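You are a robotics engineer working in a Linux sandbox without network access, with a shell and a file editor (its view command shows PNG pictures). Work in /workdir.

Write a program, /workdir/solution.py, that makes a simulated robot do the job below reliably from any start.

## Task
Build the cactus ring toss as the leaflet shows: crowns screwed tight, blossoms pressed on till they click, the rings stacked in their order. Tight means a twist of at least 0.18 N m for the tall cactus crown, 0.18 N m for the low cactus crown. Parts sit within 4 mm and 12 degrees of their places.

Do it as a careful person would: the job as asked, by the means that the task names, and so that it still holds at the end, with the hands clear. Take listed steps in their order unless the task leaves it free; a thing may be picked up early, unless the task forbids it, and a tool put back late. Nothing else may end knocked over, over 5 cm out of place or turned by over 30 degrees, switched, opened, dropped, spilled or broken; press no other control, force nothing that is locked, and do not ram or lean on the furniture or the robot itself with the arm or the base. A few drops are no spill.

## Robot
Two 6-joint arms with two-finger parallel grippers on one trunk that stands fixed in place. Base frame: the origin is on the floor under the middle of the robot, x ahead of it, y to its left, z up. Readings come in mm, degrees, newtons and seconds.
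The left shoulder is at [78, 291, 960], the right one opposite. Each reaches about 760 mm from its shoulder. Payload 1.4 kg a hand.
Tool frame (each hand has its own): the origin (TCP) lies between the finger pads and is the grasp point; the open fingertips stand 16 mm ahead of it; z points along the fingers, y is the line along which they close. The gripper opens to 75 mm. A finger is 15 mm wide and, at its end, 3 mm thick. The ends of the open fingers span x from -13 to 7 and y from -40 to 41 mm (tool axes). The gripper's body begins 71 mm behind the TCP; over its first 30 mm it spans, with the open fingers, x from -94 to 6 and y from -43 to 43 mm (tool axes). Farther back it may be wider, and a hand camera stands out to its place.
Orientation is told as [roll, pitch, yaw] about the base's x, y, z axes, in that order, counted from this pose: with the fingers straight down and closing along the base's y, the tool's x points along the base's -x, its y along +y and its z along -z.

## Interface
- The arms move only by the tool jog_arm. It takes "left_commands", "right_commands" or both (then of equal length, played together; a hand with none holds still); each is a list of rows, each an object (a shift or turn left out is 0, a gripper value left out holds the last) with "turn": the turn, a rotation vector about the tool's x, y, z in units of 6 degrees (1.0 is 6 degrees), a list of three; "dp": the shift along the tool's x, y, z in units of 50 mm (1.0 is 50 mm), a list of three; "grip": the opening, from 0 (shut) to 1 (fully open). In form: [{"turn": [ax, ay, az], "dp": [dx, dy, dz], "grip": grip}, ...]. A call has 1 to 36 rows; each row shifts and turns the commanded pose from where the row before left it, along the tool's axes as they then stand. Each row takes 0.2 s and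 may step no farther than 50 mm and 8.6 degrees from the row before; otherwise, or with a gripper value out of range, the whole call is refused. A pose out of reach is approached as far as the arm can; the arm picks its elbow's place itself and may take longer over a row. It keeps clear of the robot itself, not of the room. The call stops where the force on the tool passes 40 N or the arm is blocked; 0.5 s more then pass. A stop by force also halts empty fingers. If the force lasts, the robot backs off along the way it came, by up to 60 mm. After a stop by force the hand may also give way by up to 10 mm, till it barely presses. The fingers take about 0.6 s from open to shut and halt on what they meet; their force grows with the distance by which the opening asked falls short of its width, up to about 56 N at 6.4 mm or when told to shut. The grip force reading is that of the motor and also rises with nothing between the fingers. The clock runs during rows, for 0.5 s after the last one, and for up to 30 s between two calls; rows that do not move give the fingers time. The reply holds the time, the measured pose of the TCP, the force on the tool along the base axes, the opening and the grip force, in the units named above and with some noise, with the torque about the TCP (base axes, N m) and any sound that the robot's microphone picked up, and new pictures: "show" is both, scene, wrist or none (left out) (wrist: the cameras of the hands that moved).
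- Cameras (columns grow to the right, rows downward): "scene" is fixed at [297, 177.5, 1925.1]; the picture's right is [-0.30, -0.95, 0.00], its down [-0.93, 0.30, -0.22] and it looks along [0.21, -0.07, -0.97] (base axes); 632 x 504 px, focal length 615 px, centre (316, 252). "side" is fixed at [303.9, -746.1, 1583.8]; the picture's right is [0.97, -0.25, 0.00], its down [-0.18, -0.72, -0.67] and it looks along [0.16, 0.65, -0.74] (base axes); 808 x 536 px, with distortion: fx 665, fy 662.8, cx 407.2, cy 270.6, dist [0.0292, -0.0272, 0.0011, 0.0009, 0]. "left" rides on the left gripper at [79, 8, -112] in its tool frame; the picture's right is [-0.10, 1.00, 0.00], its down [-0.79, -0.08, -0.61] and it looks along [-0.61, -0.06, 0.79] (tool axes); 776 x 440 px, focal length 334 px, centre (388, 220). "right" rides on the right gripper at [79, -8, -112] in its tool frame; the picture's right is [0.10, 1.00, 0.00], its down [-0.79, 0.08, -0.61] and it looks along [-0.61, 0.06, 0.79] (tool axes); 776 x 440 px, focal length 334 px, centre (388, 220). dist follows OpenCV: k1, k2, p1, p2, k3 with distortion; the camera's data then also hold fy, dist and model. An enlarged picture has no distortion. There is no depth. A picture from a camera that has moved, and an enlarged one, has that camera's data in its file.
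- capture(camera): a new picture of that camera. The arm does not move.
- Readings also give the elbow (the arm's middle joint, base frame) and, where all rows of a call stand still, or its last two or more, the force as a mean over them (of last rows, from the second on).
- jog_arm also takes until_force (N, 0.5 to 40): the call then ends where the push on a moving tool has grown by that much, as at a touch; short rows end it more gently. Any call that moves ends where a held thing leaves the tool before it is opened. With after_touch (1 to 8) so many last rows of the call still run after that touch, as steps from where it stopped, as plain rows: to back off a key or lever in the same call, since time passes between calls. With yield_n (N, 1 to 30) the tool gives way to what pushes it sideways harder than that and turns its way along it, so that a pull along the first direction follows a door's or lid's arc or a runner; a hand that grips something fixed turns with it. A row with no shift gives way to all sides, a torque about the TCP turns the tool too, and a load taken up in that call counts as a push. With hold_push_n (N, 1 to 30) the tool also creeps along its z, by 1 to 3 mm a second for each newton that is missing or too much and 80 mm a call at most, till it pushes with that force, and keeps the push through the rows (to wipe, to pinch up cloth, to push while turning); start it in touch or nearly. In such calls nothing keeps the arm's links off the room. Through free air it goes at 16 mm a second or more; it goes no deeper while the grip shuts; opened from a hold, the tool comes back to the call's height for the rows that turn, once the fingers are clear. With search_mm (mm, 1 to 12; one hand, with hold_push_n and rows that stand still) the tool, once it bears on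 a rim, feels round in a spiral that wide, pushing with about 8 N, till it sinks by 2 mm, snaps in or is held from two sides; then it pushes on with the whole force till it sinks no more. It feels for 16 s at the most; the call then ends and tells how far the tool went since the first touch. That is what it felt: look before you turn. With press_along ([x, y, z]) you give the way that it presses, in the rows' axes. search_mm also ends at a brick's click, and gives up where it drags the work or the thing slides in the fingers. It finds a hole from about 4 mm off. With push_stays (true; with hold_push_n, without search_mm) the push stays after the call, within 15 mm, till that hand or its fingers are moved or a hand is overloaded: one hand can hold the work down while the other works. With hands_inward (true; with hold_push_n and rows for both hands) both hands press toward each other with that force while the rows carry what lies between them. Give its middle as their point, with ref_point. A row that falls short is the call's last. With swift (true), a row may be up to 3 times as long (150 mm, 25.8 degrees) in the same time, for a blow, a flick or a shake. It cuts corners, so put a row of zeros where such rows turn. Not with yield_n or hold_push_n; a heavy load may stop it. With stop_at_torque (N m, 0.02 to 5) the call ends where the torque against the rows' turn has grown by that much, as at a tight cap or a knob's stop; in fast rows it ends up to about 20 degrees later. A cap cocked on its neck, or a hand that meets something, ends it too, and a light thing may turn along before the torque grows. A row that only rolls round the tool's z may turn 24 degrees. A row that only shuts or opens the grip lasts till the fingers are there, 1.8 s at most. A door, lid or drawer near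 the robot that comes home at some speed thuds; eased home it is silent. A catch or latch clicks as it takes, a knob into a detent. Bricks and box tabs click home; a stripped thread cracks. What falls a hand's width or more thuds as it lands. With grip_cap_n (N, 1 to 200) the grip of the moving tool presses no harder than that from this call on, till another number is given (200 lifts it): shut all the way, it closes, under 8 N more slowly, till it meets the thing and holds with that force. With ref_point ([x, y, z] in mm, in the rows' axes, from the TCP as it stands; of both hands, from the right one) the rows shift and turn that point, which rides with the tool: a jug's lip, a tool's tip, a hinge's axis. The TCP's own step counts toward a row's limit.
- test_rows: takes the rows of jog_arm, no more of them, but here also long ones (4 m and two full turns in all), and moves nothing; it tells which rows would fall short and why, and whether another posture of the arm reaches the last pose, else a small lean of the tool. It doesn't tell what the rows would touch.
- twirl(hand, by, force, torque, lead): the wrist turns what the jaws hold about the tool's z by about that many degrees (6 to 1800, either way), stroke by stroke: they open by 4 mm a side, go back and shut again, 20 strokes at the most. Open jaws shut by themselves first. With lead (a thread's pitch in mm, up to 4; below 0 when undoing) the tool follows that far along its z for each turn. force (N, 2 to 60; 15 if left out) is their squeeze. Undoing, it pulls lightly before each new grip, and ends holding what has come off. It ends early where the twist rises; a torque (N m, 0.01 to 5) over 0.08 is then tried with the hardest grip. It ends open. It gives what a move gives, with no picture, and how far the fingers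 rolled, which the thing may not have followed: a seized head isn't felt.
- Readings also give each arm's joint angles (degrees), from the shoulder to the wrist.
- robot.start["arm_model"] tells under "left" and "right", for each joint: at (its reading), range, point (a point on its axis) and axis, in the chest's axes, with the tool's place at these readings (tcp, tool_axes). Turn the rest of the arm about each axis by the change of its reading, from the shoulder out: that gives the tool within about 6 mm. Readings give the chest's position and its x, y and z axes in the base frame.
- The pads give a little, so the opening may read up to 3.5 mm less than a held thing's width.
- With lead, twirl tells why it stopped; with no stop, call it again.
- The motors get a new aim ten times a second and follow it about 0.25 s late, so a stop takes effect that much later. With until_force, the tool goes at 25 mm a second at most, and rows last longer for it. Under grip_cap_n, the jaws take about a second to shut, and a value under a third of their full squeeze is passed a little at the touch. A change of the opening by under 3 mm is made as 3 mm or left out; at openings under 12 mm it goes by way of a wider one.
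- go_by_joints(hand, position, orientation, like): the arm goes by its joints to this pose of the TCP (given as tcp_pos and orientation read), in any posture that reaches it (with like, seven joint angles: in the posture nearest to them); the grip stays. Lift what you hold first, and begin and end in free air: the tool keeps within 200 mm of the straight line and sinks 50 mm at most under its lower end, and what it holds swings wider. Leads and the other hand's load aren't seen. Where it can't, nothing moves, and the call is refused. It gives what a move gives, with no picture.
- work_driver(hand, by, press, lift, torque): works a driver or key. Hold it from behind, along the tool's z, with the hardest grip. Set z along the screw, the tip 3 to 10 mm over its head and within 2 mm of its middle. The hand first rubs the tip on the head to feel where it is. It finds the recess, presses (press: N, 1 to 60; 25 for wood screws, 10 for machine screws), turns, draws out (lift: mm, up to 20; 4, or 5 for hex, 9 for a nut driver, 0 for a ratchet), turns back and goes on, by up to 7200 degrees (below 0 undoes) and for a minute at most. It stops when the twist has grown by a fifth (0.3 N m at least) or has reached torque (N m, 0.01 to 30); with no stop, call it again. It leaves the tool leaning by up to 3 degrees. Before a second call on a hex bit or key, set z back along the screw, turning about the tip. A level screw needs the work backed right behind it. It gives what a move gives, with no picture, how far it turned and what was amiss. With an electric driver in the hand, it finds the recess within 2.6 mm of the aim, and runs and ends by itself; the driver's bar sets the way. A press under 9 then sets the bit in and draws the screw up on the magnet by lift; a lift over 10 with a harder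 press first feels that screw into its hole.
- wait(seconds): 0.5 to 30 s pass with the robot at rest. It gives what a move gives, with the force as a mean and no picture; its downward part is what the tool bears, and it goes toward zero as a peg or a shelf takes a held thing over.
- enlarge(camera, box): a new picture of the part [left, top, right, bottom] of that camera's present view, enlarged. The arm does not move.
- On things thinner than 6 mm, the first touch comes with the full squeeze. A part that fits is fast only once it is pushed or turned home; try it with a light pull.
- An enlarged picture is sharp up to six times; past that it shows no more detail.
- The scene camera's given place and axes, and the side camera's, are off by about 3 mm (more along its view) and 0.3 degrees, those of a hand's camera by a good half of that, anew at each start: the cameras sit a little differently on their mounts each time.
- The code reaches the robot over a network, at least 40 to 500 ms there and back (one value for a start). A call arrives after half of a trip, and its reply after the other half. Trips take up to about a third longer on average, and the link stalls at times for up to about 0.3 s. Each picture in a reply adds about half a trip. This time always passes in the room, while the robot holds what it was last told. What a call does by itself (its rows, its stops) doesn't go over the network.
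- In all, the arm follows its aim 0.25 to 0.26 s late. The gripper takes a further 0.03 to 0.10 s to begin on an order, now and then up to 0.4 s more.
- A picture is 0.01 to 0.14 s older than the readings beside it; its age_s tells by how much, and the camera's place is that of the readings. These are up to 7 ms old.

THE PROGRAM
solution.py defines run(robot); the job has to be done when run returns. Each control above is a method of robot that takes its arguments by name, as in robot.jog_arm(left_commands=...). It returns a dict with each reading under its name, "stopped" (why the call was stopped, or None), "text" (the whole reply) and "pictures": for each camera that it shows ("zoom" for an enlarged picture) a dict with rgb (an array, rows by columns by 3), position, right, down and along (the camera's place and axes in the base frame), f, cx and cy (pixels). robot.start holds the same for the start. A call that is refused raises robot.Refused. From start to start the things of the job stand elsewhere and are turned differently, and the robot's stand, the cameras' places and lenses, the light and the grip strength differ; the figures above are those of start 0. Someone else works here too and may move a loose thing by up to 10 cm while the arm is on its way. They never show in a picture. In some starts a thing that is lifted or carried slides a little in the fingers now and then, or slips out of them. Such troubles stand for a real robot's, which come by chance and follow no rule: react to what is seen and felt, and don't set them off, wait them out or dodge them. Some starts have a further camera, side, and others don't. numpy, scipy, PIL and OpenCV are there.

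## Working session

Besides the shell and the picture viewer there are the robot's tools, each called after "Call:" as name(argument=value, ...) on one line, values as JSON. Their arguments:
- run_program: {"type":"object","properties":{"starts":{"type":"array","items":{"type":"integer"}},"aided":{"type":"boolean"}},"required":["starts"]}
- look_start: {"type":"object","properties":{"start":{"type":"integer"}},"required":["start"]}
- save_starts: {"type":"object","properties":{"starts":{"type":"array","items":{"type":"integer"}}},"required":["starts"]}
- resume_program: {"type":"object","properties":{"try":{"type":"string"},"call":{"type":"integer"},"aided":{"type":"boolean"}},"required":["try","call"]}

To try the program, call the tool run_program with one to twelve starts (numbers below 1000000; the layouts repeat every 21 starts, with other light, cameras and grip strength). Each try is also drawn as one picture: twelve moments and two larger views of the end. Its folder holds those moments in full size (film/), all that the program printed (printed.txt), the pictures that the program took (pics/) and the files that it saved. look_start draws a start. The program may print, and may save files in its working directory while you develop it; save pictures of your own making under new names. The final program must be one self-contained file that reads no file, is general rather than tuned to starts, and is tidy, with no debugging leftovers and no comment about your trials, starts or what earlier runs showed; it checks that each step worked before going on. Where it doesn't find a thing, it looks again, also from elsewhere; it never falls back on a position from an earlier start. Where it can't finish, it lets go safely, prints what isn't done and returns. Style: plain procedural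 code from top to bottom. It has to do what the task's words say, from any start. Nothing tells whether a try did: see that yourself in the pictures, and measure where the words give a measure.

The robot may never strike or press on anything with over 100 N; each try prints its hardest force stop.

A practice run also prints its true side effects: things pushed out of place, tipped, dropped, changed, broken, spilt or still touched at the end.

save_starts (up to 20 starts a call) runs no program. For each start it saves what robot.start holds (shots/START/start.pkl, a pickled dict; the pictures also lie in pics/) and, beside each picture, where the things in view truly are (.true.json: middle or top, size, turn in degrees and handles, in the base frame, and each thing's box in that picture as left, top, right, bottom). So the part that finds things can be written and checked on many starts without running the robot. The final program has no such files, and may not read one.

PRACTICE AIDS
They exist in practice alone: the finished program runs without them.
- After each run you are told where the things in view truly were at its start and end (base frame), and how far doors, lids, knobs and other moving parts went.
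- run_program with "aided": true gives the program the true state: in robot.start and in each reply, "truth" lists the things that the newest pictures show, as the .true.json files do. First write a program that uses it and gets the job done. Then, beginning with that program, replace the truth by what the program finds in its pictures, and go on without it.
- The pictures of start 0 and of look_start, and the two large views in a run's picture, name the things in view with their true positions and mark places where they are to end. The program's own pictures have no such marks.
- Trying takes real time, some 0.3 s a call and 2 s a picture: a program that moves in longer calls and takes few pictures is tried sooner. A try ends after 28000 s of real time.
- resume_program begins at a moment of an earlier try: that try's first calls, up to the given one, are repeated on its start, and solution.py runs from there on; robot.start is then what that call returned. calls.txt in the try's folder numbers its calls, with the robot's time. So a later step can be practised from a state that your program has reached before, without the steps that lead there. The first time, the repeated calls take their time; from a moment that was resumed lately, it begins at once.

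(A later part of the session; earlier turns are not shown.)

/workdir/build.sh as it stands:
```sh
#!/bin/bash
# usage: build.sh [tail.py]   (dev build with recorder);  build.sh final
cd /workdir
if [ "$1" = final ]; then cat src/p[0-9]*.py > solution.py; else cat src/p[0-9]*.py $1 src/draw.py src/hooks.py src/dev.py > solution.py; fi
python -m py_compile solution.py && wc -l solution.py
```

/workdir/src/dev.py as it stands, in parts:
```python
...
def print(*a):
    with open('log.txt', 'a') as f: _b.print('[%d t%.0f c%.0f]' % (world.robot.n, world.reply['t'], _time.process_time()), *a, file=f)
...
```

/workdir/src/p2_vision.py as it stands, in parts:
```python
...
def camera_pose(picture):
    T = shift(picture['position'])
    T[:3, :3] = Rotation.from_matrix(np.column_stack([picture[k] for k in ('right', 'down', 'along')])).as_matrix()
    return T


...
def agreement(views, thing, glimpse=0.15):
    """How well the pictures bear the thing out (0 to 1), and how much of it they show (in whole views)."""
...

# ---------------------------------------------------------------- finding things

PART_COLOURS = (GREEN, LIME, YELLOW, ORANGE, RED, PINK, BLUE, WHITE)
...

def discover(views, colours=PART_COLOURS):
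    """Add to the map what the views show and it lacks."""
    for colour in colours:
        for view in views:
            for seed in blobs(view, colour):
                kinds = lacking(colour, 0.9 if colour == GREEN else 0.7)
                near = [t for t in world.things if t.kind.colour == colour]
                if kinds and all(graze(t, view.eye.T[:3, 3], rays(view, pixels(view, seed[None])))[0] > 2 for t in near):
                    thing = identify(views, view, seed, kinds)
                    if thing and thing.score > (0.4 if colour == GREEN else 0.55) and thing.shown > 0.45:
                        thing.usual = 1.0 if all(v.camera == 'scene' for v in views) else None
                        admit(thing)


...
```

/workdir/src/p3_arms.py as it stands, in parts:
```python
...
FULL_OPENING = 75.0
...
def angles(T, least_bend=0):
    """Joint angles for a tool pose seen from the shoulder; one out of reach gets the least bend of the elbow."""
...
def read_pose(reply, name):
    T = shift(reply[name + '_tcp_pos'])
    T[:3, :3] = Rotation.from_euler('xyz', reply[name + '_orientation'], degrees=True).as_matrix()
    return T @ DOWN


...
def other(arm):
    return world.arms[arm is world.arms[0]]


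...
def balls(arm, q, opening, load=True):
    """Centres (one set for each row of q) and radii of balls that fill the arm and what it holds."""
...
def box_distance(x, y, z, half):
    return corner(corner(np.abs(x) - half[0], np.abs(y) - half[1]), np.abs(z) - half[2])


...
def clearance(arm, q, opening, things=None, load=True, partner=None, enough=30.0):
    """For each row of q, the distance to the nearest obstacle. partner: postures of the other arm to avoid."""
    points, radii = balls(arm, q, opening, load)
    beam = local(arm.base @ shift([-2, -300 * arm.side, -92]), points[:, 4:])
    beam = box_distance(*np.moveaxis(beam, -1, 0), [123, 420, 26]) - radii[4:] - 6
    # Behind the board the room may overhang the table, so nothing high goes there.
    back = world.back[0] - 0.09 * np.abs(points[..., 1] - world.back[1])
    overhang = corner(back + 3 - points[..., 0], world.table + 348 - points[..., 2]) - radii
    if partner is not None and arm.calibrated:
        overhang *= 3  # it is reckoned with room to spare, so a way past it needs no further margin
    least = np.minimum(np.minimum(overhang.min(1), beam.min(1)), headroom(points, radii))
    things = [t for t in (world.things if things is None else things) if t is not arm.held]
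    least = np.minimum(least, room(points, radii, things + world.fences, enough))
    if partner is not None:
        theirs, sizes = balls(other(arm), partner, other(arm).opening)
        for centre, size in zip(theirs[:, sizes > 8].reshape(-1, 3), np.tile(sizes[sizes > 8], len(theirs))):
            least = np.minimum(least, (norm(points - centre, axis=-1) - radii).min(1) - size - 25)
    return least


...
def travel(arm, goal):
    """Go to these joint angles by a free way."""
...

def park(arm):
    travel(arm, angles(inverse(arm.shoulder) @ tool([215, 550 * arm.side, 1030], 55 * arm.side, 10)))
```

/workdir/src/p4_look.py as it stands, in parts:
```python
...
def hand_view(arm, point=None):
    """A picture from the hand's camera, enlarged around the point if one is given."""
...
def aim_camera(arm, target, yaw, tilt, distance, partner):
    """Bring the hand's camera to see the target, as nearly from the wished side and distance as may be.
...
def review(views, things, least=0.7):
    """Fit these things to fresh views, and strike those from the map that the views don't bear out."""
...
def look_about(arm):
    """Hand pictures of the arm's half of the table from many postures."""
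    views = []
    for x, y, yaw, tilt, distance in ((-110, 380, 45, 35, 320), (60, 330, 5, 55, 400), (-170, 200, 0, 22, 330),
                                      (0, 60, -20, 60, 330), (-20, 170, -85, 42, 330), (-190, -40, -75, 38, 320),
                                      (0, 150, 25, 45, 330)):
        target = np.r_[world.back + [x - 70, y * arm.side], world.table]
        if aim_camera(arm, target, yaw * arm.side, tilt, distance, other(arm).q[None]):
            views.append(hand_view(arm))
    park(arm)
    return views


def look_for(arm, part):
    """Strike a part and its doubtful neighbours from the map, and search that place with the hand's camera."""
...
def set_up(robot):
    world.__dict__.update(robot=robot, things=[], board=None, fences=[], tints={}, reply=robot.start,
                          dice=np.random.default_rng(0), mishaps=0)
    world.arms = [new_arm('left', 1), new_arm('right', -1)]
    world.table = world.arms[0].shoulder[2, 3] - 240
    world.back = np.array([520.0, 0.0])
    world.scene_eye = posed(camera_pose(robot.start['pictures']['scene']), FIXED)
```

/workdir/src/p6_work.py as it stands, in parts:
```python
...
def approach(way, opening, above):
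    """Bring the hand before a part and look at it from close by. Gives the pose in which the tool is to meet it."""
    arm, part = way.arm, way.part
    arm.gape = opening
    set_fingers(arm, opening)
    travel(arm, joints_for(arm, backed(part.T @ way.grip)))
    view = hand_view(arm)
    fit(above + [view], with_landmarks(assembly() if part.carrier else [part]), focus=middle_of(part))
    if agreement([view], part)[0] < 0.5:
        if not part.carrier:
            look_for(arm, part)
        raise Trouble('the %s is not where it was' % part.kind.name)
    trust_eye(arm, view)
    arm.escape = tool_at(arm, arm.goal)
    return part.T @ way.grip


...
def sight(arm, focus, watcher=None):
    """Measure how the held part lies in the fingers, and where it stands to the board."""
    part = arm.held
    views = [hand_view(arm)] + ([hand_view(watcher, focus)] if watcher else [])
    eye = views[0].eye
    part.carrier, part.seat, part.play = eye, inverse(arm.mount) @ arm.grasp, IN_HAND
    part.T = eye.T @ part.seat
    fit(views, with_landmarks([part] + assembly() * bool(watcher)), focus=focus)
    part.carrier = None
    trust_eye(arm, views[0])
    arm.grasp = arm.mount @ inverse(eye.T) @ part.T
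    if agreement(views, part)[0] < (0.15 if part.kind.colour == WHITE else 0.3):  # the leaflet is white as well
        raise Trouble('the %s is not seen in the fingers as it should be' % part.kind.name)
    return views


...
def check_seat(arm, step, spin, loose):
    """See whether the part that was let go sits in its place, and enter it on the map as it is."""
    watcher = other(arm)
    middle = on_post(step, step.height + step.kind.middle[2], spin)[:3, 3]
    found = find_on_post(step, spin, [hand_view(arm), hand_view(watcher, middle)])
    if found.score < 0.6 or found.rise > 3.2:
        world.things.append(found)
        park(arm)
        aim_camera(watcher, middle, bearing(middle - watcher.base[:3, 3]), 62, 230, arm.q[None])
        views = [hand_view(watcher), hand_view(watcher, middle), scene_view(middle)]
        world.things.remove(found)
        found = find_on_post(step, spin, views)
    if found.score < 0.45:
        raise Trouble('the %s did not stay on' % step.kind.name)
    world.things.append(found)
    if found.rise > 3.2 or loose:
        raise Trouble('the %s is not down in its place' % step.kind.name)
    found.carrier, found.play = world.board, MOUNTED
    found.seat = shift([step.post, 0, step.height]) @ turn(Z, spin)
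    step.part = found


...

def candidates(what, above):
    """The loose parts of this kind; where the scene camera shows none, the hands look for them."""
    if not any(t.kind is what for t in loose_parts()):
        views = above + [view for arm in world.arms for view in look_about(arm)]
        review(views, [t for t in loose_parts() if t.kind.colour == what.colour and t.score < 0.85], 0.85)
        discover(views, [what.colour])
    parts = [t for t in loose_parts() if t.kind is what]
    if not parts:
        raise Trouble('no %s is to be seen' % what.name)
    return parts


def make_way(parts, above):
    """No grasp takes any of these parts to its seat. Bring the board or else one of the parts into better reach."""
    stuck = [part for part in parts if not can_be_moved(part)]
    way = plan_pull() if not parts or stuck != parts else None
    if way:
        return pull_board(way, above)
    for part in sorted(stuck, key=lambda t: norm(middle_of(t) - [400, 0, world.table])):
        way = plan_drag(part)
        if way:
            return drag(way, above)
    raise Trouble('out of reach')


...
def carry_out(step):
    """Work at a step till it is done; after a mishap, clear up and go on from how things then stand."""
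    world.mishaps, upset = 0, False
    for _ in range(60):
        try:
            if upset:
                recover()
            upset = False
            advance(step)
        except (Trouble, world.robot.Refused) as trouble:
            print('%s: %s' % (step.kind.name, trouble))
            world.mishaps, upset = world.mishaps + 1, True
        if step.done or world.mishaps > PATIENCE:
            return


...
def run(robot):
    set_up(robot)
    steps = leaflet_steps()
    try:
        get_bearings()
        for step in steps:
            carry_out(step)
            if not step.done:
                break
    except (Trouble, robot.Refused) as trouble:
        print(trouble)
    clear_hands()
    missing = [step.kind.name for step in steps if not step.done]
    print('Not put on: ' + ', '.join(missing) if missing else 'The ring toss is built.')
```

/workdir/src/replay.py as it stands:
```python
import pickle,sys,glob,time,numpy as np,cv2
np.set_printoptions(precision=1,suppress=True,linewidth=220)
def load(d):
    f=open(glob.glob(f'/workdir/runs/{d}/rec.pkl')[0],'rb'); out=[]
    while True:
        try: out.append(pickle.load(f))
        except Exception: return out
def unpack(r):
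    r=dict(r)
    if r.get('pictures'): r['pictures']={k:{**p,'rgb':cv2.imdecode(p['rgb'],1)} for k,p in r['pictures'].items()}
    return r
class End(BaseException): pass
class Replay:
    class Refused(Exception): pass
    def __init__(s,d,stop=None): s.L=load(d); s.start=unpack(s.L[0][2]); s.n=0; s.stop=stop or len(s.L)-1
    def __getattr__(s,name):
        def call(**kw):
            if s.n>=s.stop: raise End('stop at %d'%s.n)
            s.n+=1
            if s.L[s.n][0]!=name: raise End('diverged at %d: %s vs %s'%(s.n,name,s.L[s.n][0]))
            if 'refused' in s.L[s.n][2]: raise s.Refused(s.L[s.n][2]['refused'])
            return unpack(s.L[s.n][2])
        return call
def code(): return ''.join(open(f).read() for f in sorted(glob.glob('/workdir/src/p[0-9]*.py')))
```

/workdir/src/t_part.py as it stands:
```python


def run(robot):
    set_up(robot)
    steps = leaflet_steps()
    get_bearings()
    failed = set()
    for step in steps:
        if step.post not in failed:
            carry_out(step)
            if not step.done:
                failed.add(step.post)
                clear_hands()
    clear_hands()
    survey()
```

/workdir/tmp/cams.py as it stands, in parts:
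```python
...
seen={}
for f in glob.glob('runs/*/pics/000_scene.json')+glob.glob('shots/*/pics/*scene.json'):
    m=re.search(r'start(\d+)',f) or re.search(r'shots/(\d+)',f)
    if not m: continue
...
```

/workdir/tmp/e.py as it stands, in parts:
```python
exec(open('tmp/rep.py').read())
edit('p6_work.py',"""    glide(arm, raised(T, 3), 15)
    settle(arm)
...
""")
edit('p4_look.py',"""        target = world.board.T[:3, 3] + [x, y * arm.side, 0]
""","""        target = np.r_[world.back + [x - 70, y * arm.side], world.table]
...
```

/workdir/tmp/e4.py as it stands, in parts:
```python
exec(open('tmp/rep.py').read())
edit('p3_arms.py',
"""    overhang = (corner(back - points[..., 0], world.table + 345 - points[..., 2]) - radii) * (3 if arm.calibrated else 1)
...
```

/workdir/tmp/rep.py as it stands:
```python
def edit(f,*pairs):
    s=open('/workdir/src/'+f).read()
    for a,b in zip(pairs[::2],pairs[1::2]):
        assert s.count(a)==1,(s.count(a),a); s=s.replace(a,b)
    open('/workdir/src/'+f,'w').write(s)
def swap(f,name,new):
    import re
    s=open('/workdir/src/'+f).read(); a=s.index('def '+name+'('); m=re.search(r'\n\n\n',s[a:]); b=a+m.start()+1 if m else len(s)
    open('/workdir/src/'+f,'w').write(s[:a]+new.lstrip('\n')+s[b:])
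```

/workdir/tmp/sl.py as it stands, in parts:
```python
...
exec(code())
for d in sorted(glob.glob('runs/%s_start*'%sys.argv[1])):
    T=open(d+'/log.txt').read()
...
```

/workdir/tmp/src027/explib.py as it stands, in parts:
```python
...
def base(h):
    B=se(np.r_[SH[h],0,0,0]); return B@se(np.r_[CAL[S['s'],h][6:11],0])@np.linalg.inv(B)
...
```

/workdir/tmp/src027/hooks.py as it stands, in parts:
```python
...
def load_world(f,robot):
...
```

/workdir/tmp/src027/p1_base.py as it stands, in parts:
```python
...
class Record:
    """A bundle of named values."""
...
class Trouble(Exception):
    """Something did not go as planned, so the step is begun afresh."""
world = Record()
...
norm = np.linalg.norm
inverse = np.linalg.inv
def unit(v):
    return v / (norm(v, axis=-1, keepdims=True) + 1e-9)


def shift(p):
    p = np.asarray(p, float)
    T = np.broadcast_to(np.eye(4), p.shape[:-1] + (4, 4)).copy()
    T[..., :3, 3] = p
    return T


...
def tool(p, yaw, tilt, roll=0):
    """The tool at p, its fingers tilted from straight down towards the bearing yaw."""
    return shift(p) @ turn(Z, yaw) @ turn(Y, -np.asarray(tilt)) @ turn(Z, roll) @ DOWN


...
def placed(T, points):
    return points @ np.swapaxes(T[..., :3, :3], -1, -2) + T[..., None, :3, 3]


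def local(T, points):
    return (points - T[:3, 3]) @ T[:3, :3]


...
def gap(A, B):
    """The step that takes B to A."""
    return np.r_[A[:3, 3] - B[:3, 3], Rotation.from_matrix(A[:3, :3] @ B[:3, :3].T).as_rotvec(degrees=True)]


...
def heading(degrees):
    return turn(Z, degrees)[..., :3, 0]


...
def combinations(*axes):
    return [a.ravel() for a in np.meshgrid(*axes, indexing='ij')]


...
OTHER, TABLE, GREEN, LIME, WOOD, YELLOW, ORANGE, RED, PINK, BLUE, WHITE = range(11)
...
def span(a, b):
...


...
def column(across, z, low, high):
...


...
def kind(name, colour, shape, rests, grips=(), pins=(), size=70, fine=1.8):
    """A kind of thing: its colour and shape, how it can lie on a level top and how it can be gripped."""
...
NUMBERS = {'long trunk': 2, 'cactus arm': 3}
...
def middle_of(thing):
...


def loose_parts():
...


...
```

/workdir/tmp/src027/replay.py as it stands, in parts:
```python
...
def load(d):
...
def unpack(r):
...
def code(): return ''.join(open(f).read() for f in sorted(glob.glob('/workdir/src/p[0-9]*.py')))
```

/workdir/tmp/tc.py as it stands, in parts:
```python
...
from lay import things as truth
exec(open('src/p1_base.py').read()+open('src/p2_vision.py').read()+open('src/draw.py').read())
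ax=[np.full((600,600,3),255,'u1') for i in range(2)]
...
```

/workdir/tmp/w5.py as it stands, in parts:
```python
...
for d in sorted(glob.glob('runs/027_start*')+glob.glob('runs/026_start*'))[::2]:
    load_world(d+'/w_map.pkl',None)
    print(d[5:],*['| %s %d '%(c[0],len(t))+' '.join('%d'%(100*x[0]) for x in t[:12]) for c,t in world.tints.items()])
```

View /workdir/tmp/a.png

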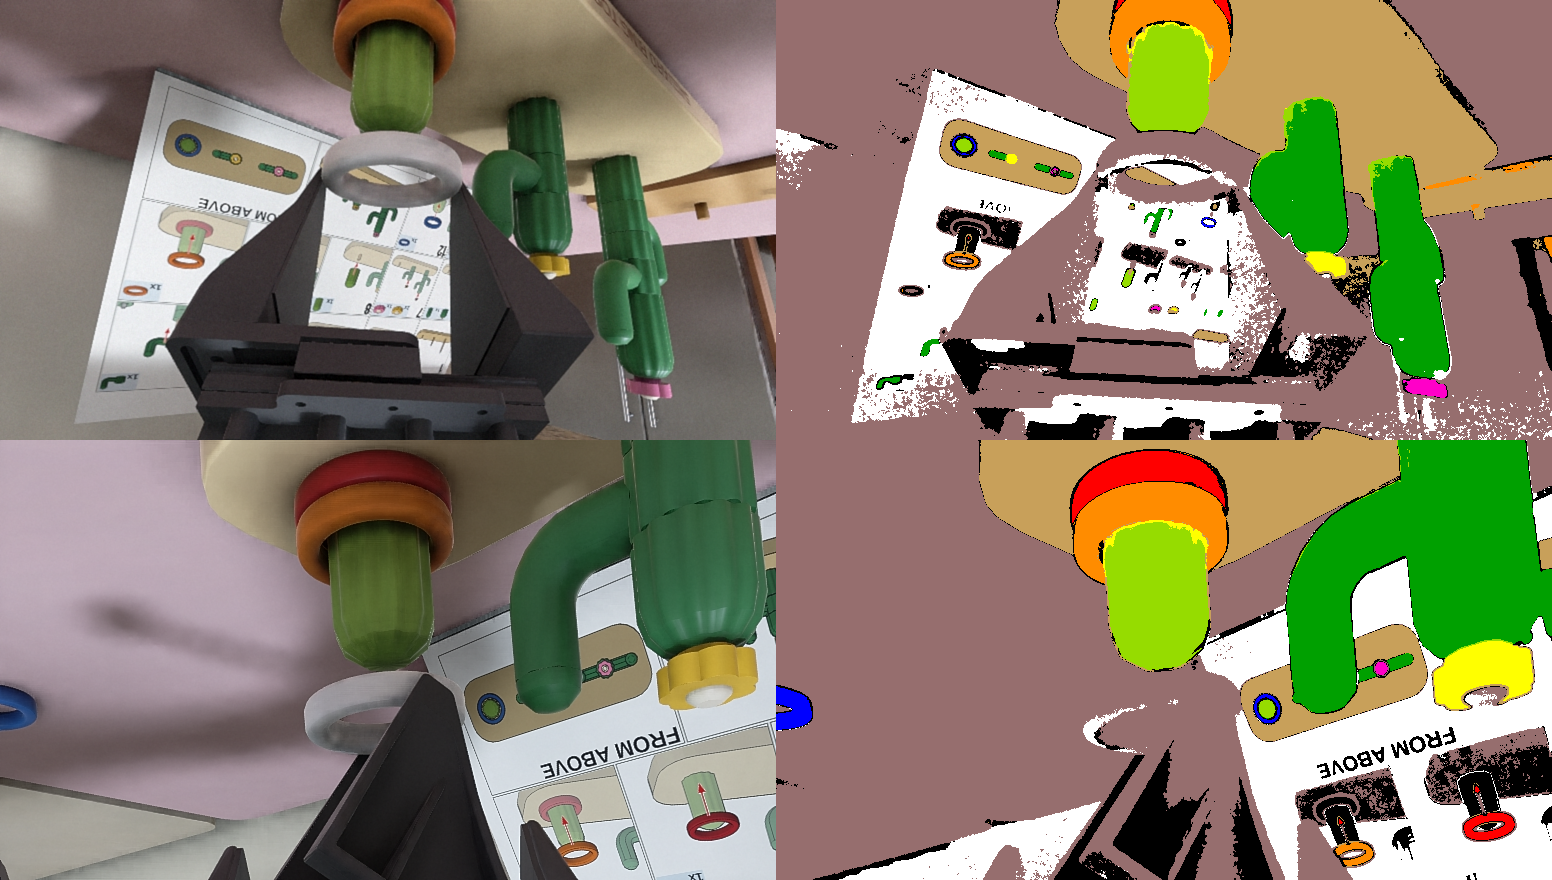

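```bash
cd /workdir; for d in runs/02[5-9]* runs/030*; do [ -f $d/log.txt ] && echo "$(basename $d) fit: $(grep 'fit eyes.*white ring' $d/log.txt | awk '{print $NF}' | tr '\n' ' ') post: $(grep 'on post white' $d/log.txt | awk '{print $NF}' | tr '\n' ' ')"; done | grep -v 'fit:  post'; grep -h 'on post' runs/027*/log.txt runs/030*/log.txt | sed 's/.*on post //; s/\[.*\]//' | awk '{k=$1" "$2; if($1=="barrel")k=$1; v=$NF; n[k]++; if(v<0.7)l[k]=l[k]" "v} END{for(k in n)print k,n[k],l[k]}'
```

```text
026_start54 fit: 0.98 0.98  post: 
027_start63 fit: 0.94 0.94 0.81 0.22 0.32 0.48  post: 0.86 
027_start64 fit: 0.94 0.38 0.45 0.55  post: 0.82 
027_start67 fit: 0.99 0.44 0.47 0.48  post: 0.85 
027_start68 fit: 0.95 0.44 0.53 0.44  post: 0.91 
027_start69 fit: 0.45 0.41 0.40  post: 
027_start71 fit: 0.87 0.49 0.47 0.41  post: 0.83 
027_start72 fit: 0.96 0.28 0.37 0.49  post: 0.84 
027_start74 fit: 0.95 0.25 0.32 0.49  post: 0.52 0.52 
027_start76 fit: 0.98 0.59 0.69 0.68  post: 0.81 
027_start79 fit: 0.91 0.56 0.64 0.75  post: 0.77 
027_start81 fit: 0.94 0.53 0.62 0.73  post: 0.88 
027_start82 fit: 0.74 0.53 0.68 0.61  post: 0.80 
030_start101 fit: 0.98 0.65 0.70 0.64  post: 0.84 
030_start83 fit: 0.87 0.05 0.49 0.86 0.04 0.50 0.81 0.32 0.41 0.61  post: 0.85 
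030_start84 fit: 0.60 0.98 0.89 0.87 0.36 0.50 0.51  post: 0.92 
030_start86 fit: 0.98 0.50 0.51 0.67  post: 0.98 
030_start87 fit: 0.92 0.60 0.60 0.68  post: 0.97 
030_start90 fit: 0.97 0.52 0.57 0.70  post: 0.89 
030_start91 fit: 0.98 0.33 0.45 0.59  post: 0.91 
030_start94 fit: 0.98 0.60 0.56 0.78  post: 0.86 
030_start96 fit: 0.98 0.51 0.58 0.71  post: 0.91 
030_start97 fit: 0.98 0.46 0.56 0.63  post: 0.91 
030_start98 fit: 0.97 0.47 0.60 0.72  post: 0.93 
030_start99 fit: 0.99 0.99 0.50 0.62 0.70  post: 0.96 
yellow blossom 21 
cactus arm 68 
red ring 24 
barrel 24 
orange ring 24 
blue ring 23 
tall crown 22 
white ring 24  0.52 0.52
low crown 22 
pink blossom 22  0.67 0.62 0.62 0.67
short trunk 22 
long trunk 47  0.67
```

```bash
cd /workdir; cat > tmp/body.py <<'E'
import sys,re; sys.path.insert(0,'src')
from replay import *
exec(code())
for d,ns in (('030_start98',[256]),('030_start99',[22,2069,2100])):
    L=load(d); world.robot=Record(start=unpack(L[0][2])); set_up(world.robot); world.things=[]
    arm=world.arms[1]
    for n in ns:
        k=n-1
        while 'right_tcp_pos' not in L[k][2]: k-=1
        T=read_pose(L[k][2],'right'); row=int(re.search(r'row (\d+)',L[n][2]['text']).group(1))
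        print(d,n,'row',row,'of',len(L[n][1]['right_commands']))
        for i,r in enumerate(L[n][1]['right_commands']):
            M=shift(np.array(r['dp'])*50); M[:3,:3]=Rotation.from_rotvec(np.array(r['turn'])*6,degrees=True).as_matrix(); T=T@M
            if abs(i+1-row)<=3:
                q=angles(inverse(arm.shoulder)@T); c,rad=balls(arm,q[None],75.)
                beam=local(arm.base @ shift([-2, 300, -92]), c[:, 4:]); b=box_distance(*np.moveaxis(beam, -1, 0), [123, 420, 26]) - rad[4:] - 6
                pole=np.hypot(c[0,:,0],c[0,:,1])-rad
                print('  ',i+1,T[:3,3],q,'beam %.0f'%b.min(),c[0,4+b.argmin()],'pole %.0f'%pole.min(),c[0,pole.argmin()], 'cam',placed(T,np.array([[82,-8,-117.]]))[0])
E
python tmp/body.py
```

```text
030_start98 256 row 13 of 17
   10 [ 255.6 -148.   911.6] [ 30.8 -21.6 140.3  32.6 -16.8 -24.9] beam 29 [ 217.8 -131.1  906.3] pole 229 [ 203.4 -126.5  979.3] cam [ 198.8 -267.9  965.3]
   11 [ 239.6 -155.4  919.1] [ 32.5 -25.4 140.3  37.4 -14.2 -21. ] beam 20 [ 206.  -133.9  905.2] pole 219 [ 190.4 -129.7  987.5] cam [ 178.2 -270.9  977.3]
   12 [ 217.9 -167.3  928.4] [ 34.8 -30.6 140.2  44.  -10.6 -15.7] beam 14 [ 185.7 -143.9  914.6] pole 209 [ 172.6 -135.8  997.1] cam [ 150.4 -276.1  992.1]
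   13 [ 194.4 -182.5  937.2] [ 37.3 -36.4 140.1  51.2  -6.7  -9.8] beam 22 [ 164.  -157.2  923.2] pole 200 [ 153.5 -145.2 1005.6] cam [ 120.2 -283.5 1006.3]
   14 [ 174.  -198.3  943.6] [ 39.5 -41.7 140.   57.8  -3.2  -4.4] beam 28 [ 145.4 -171.3  929.3] pole 196 [ 136.8 -156.  1011.3] cam [  93.8 -291.5 1016.9]
   15 [ 159.7 -210.9  947.4] [ 41.2 -45.5 140.   62.6  -0.6  -0.5] beam 31 [ 184.7 -240.8  932.2] pole 196 [ 144.5 -148.  1025.1] cam [  75.2 -298.2 1023.1]
   16 [ 151.6 -218.7  949.2] [ 42.2 -47.8 140.   65.4   0.9   1.8] beam 33 [ 125.4 -189.9  934.1] pole 196 [ 138.4 -154.4 1026.1] cam [  64.6 -302.4 1026.1]
030_start99 22 row 8 of 10
   5 [ 278.9 -305.6  924.4] [ -1.5 -24.9 137.4  43.5   5.6  21.8] beam 70 [ 253.9 -342.2  929.4] pole 241 [ -31.1 -297.7 1199.5] cam [ 161.  -268.2  996.5]
   6 [ 274.7 -302.9  931.2] [ -0.5 -29.9 139.4  42.6   4.6  16.2] beam 72 [ 253.5 -341.8  935.8] pole 245 [ -51.6 -299.  1188.9] cam [ 149.3 -277.4  995.2]
   7 [ 271.4 -300.8  936.4] [  0.3 -34.2 141.1  41.8   3.7  11.4] beam 75 [ 253.6 -341.2  941.1] pole 250 [   1.7 -300.3 1174.3] cam [ 141.  -285.7  993.2]
   8 [ 269.3 -299.4  939.8] [  0.9 -37.2 142.3  41.3   3.    8. ] beam 74 [ 134.3 -291.8  991. ] pole 251 [  -9.6 -301.1 1168.4] cam [ 136.  -291.9  991.4]
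   9 [ 268.1 -298.6  941.8] [  1.2 -39.  143.1  40.9   2.6   6. ] beam 73 [ 131.7 -295.6  989.8] pole 252 [ -16.1 -301.6 1164.6] cam [ 133.5 -295.6  990.3]
   10 [ 267.5 -298.2  942.9] [  1.4 -40.  143.5  40.7   2.4   4.8] beam 72 [ 130.4 -297.8  989. ] pole 253 [ -19.8 -302.  1162.3] cam [ 132.2 -297.7  989.5]
030_start99 2069 row 15 of 16
   12 [ 304.  -282.5  886.5] [  5.  -18.2 143.   28.2  -2.6 -14.9] beam 37 [ 184.4 -327.1  954. ] pole 247 [  -1.7 -305.4 1211. ] cam [ 186.1 -327.   954.4]
   13 [ 282.7 -285.9  887.5] [  4.3 -21.5 144.1  32.6  -1.5  -9.3] beam 43 [ 162.3 -319.2  959.6] pole 248 [ -16.2 -305.8 1205.8] cam [ 163.8 -319.1  959.8]
   14 [ 266.5 -288.2  888.1] [  3.8 -24.1 145.   36.   -0.6  -4.9] beam 47 [ 146.1 -312.5  963.7] pole 249 [ -27.3 -305.8 1201.1] cam [ 147.6 -312.4  964. ]
   15 [ 257.  -289.4  888.4] [  3.5 -25.6 145.6  38.1  -0.1  -2.4] beam 48 [ 240.6 -245.4  911.7] pole 250 [ -33.7 -305.8 1198.2] cam [ 138.5 -308.3  966.3]
   16 [ 252.3 -289.9  888.5] [  3.4 -26.3 145.8  39.1   0.1  -1.1] beam 45 [ 237.2 -245.7  912.1] pole 250 [ -36.8 -305.7 1196.7] cam [ 134.1 -306.2  967.5]
030_start99 2100 row 18 of 24
   15 [ 254.1 -267.2  880.4] [  5.6 -20.3 143.7  41.    4.1  35.4] beam 29 [ 223. -305.  901.] pole 249 [ -10.9 -307.  1207.7] cam [ 150.3 -228.   970.8]
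   16 [ 249.8 -268.4  883.4] [  5.7 -22.  144.1  41.7   3.6  31.5] beam 28 [ 221.2 -308.   904.2] pole 250 [ -18.5 -307.9 1204.8] cam [ 142.8 -235.7  972.5]
   17 [ 242.4 -271.   888.6] [  5.9 -25.3 144.8  43.    2.8  24.2] beam 27 [ 218.7 -313.3  909.8] pole 253 [ -32.1 -309.6 1198.8] cam [ 130.4 -250.5  975.3]
   18 [ 236.3 -273.5  892.7] [  6.1 -28.2 145.4  44.1   2.   17.8] beam 27 [ 217.1 -317.6  914.4] pole 255 [  23.7 -303.9 1176.3] cam [ 121.1 -264.1  977.1]
   19 [ 231.5 -275.7  895.9] [  6.2 -30.6 145.9  45.1   1.4  12.4] beam 28 [ 219.8 -318.   902.5] pole 255 [  14.6 -305.  1173.1] cam [ 114.6 -275.8  978.4]
   20 [ 228.  -277.5  898.3] [  6.4 -32.5 146.3  45.8   0.8   8.1] beam 29 [ 219.4 -320.4  905.4] pole 256 [   7.4 -305.9 1170.3] cam [ 110.2 -285.3  979.2]
   21 [ 225.4 -279.   900. ] [  6.4 -34.  146.6  46.4   0.4   4.7] beam 27 [ 216.5 -237.1  909.4] pole 257 [   1.9 -306.6 1167.9] cam [ 107.4 -292.6  979.7]
```

```bash
cd /workdir; cat > tmp/e1.py <<'E'
import sys; sys.path.insert(0,'tmp')
from rep import *
edit('p3_arms.py',
'''    beam = local(arm.base @ shift([-2, -300 * arm.side, -92]), points[:, 4:])
    beam = box_distance(*np.moveaxis(beam, -1, 0), [123, 420, 26]) - radii[4:] - 6
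''','''    x, y, z = np.moveaxis(local(arm.base @ shift([0, -300 * arm.side, -92]), points[:, 4:]), -1, 0)
    beam, shoulders = box_distance(x + 2, y, z, [123, 420, 26]) - 6, column(span(x, np.abs(y) - 300) - 62, z, 0, 150)
    body = np.minimum(beam, shoulders) - radii[4:]
''','overhang.min(1), beam.min(1))','overhang.min(1), body.min(1))',
'''def park(arm):
    travel(arm, angles(inverse(arm.shoulder) @ tool([215, 550 * arm.side, 1030], 55 * arm.side, 10)))
''','''def resting_posture(arm):
    """Joint angles with the hand aside: farther round only where it would hide the table from the scene camera."""
    swings = np.array([58, 80, 105])
    q = angles(tool(heading(swings * arm.side) * 294 + [0, 0, 70], (swings - 3) * arm.side, 10))
    x, y = combinations(np.arange(250, 700, 40.0), np.arange(-450, 451, 50.0))
    eye = world.scene_eye.T[:3, 3]
    centres, radii = balls(arm, q, FULL_OPENING)
    lines = unit(np.column_stack([x, y, np.full(len(x), world.table)]) - eye)
    hidden = (norm(np.cross((centres - eye)[:, :, None], lines), axis=-1) < radii[:, None] + 10).any(1).mean(1)
    return q[np.argmin(hidden + swings / 600)]


def park(arm):
    travel(arm, resting_posture(arm))
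''')
E
python tmp/e1.py; cat > tmp/pk.py <<'E'
import sys,re,json; sys.path.insert(0,'src')
from replay import *
src=code().replace("    return q[np.argmin(hidden + swings / 600)]","    return hidden, np.argmin(hidden + swings / 600)")
exec(src)
world.robot=Record(start=pickle.load(open('shots/200/start.pkl','rb'))); set_up(world.robot)
seen={}
for f in glob.glob('runs/*/pics/000_scene.json')+glob.glob('shots/*/pics/*scene.json'):
    m=re.search(r'start(\d+)',f) or re.search(r'shots/(\d+)',f)
    if m: seen[int(m.group(1))]=json.load(open(f))
for s in sorted(seen):
    world.scene_eye.T=camera_pose(seen[s]); r=[resting_posture(a) for a in world.arms]
    if max(x[0][0] for x in r)>0.05: print(s,world.scene_eye.T[:3,3],*[(np.round(x[0]*100),int(x[1])) for x in r])
E
python tmp/pk.py
```

```text
99 [  85.1 -705.7 1394.5] (array([0., 0., 0.]), 0) (array([90., 58.,  0.]), 2)
```

```bash
cd /workdir; cat > tmp/e2.py <<'E'
import sys; sys.path.insert(0,'tmp')
from rep import *
edit('p2_vision.py',
'''# ---------------------------------------------------------------- finding things
''','''def leniency(thing):
    """Less agreement is asked of white: in the shade it passes for the table, and the leaflet is white as well."""
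    return 0.65 if thing.kind.colour == WHITE else 1


# ---------------------------------------------------------------- finding things
''',
'''def discover(views, colours=PART_COLOURS):''','''def surplus(colour):
    """The loose parts of this colour that are of a kind of which the map holds too many."""
    found = [t.kind for t in world.things]
    return [t for t in loose_parts() if t.kind.colour == colour and found.count(t.kind) > NUMBERS.get(t.kind.name, 1)]


def discover(views, colours=PART_COLOURS):''')
edit('p6_work.py',
"    if agreement([view], part)[0] < 0.5:\n","    if agreement([view], part)[0] < 0.5 * leniency(part):\n",
'''    arm.grasp = arm.mount @ inverse(eye.T) @ part.T
    if agreement(views, part)[0] < (0.15 if part.kind.colour == WHITE else 0.3):  # the leaflet is white as well
        raise Trouble('the %s is not seen in the fingers as it should be' % part.kind.name)
''','''    if agreement(views, part)[0] > 0.3:
        arm.grasp = arm.mount @ inverse(eye.T) @ part.T
    elif leniency(part) < 1 and arm.opening > arm.width - 4:
        part.T = eye.T @ part.seat
    else:
        arm.grasp = arm.mount @ inverse(eye.T) @ part.T
        raise Trouble('the %s is not seen in the fingers as it should be' % part.kind.name)
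''',
"    if found.score < 0.45:\n","    if found.score < 0.45 * leniency(found):\n",
"except (Trouble, world.robot.Refused) as trouble:\n            print('%s: %s'","except world.troubles as trouble:\n            print('%s: %s'",
"except (Trouble, world.robot.Refused) as trouble:\n            print(trouble)","except world.troubles as trouble:\n            print(trouble)",
"except (Trouble, robot.Refused) as trouble:","except world.troubles as trouble:",
)
swap('p6_work.py','candidates','''
def candidates(what, above):
    """The loose parts of this kind. Where the map holds none, or has mistaken something, the hands look again."""
    def parts():
        return [t for t in loose_parts() if t.kind is what]

    suspects = surplus(what.colour)
    if not parts() and world.mishaps % 4 == 2:
        suspects = [t for t in loose_parts() if t.kind.colour == what.colour]
    for thing in suspects:
        thing.score = min(thing.score, 0.88)
    for thing in suspects:
        if thing in world.things:
            arm = min(world.arms, key=lambda a: abs(norm(middle_of(thing) - a.base[:3, 3]) - 520))
            look_for(arm, thing)
            park(arm)
    if not parts():
        views = above + [view for arm in world.arms for view in look_about(arm)]
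        review(views, [t for t in loose_parts() if t.kind.colour == what.colour and t.score < 0.85], 0.85)
        discover(views, [what.colour])
    if not parts():
        raise Trouble('no %s is to be seen' % what.name)
    return parts()
''')
edit('p4_look.py',
'''        target = np.r_[world.back + [x - 70, y * arm.side], world.table]
        if aim_camera(arm, target, yaw * arm.side, tilt, distance, other(arm).q[None]):
            views.append(hand_view(arm))
''','''        anew = world.dice.uniform([-170, -90], [60, 130]) * (world.mishaps > 0)
        target = np.r_[world.back + (anew + [x - 70, y]) * [1, arm.side], world.table]
        try:
            if aim_camera(arm, target, yaw * arm.side, tilt, distance, other(arm).q[None]):
                views.append(hand_view(arm))
        except Trouble as trouble:
            print(trouble)
''',
'''                          dice=np.random.default_rng(0), mishaps=0)
''','''                          dice=np.random.default_rng(0), mishaps=0,
                          troubles=(Trouble, robot.Refused, ValueError, IndexError, cv2.error))
''')
E
python tmp/e2.py; ./build.sh src/t_part.py; cat src/t_resume.py; cat tmp/resume.json; tmp/lg.sh 030_start94 | head -12; grep -n "STEP" runs/030_start94/log.txt | head -3;  tmp/lg.sh 030_start94 | grep -A6 "STEP 1 "
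```

```text
2414 solution.py


def run(robot):
    import json, sys, shutil, glob
    sys.path.insert(0, '/workdir/src'); import replay as rp
    cfg = json.load(open('/workdir/tmp/resume.json'))
    R = rp.Replay(cfg['dir'], cfg['call']); live = robot.r
    class Switch:
        def __getattr__(s, name): return getattr(R if R.n < R.stop else live, name)
    robot.r = Switch(); robot.start = R.start; world.robot = robot
    for f in glob.glob('/workdir/runs/%s/w_*.pkl' % cfg['dir']): shutil.copy(f, '.')
    n, steps = load_world('w_%02d.pkl' % cfg['steps'][0], robot)
    robot.f = open('rec.pkl', 'wb')
    for item in R.L[:n + 1]: _pk.dump(item, robot.f)
    R.n = robot.n = n
    global STEPS
    STEPS = steps
    if cfg.get('hook'): exec(open('/workdir/' + cfg['hook']).read(), globals())
    for k in cfg['steps']:
        carry_out(steps[k])
        if not steps[k].done:
            break
    for arm in world.arms:
        park(arm)
PATIENCE = 2
{"dir":"027_start68","call":536,"steps":[7]}
[19 t11] survey 17 things 17 board (([535.2, 25.5]), (90.2)) [('cactus arm', (0.76)), ('low crown', (0.73)), ('cactus arm', (0.75))]
[49 t92] BEARINGS table 722.6 (([0.4, 1.2, -0.7, 0.1, 1.9, 1.7]), ([-3.2, 1.3, 0.1, 0.1, -1.6, 0.])) (([0. , 0.3, -0.2, 0.8, 0. , 0.7]), ([0.5, -2.2, 0.4, -0. , -1.1, 0.]))
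[49 t92] STEP 0 long trunk
[50 t92] survey 1 things 17 board (([533.2, 17.]), (-90.0)) []
[51 t92] hole [373. -29.3 742.6] 11.0 yaw -0.8
[51 t92] take right long trunk [373. -29.3 742.6] y45 t53 s1 -> GOAL [533.2 122.5 747.6] y45 t54 s0 cost 4.6
[54 t131] fit eyes [-1.5 -0.7 0.8 0.2 0. -0.1] long trunk 0.85
[59 t140] held 33.4
[63 t150] fit eyes [0.2 1.1 1.2 0. -0.1 -0.1] [1.3 -1. -0.4 -0.1 -0.1 -0.] long trunk 0.96
[63 t150] sight slip [-2.7 -1. 1.8 -0.1 -2. 0.2] part-board [-105.7 5.4 167.1] up [-1.1 -1.2] ['0.94', '0.94']
[66 t153] fit eyes [0.6 0.7 1.5 -0. -0.1 -0.1] [1.5 -0.6 -0.4 -0.1 -0.1 0.] long trunk 0.92
[66 t153] sight slip [-0.4 -0.2 0.5 0.1 -0.5 -0.1] part-board [-100.1 -1.2 152.9] up [0.2 0.4] ['0.95', '0.93']
3:[49 t92 c51] STEP 0 long trunk
25:[100 t195 c58] STEP 1 long trunk
50:[475 t1057 c162] STEP 2 cactus arm
[100 t195] STEP 1 long trunk
[104 t211] survey 1 things 17 board (([532.8, 17.]), (-89.8)) []
[134 t278] long trunk: no long trunk is to be seen
[135 t278] survey 1 things 17 board (([532.9, 17.]), (-89.8)) []
[165 t348] long trunk: no long trunk is to be seen
[166 t348] survey 1 things 17 board (([532.9, 17.]), (-89.8)) []
[196 t419] long trunk: no long trunk is to be seen
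```

```bash
cd /workdir; cat > tmp/rk.py <<'E'
import sys; sys.path[:0]=['src']; from replay import *
exec(code()); H=open('src/hooks.py').read(); exec(H[:H.index('def tyt')])
for d in sorted(glob.glob('runs/%s_start*'%sys.argv[1])):
    out=[]
    for f in (d+'/w_map.pkl',sorted(glob.glob(d+'/w_[01]*.pkl'))[-1]):
        load_world(f,None); out.append({t.kind.name:t.T for t in world.things if t.kind.colour==WOOD})
    print(d,*[(k,gap(out[1][k],out[0][k])[[0,1,5]]) for k in ('board','rack') if k in out[0] and k in out[1]])
E
python tmp/rk.py 030; ./build.sh
```

```text
runs/030_start101 ('board', array([-8.6, 12.1, -1.1])) ('rack', array([0., 0., 0.]))
runs/030_start83 ('board', array([-3.2,  3.3,  0.4])) ('rack', array([0., 0., 0.]))
runs/030_start84 ('board', array([-44.8,  10.5,   6.3])) ('rack', array([0., 0., 0.]))
runs/030_start86 ('board', array([-19. ,   3.7,  -6.3])) ('rack', array([0., 0., 0.]))
runs/030_start87 ('board', array([-7.5, 10.3,  0.3])) ('rack', array([0., 0., 0.]))
runs/030_start90 ('board', array([-13. ,   9.2,  -0.2])) ('rack', array([0., 0., 0.]))
runs/030_start91 ('board', array([-3.3, -2.5, -0.8])) ('rack', array([0., 0., 0.]))
runs/030_start94 ('board', array([-17.5,   2.3,   8.4])) ('rack', array([0., 0., 0.]))
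runs/030_start96 ('board', array([-6.8, 11.7, -1.5])) ('rack', array([0., 0., 0.]))
runs/030_start97 ('board', array([-8. ,  1.2, -2.7])) ('rack', array([0., 0., 0.]))
runs/030_start98 ('board', array([-11.3, -10.6,  -0.1])) ('rack', array([0., 0., 0.]))
runs/030_start99 ('board', array([-9. , 10.3,  1.2]))
2399 solution.py
```

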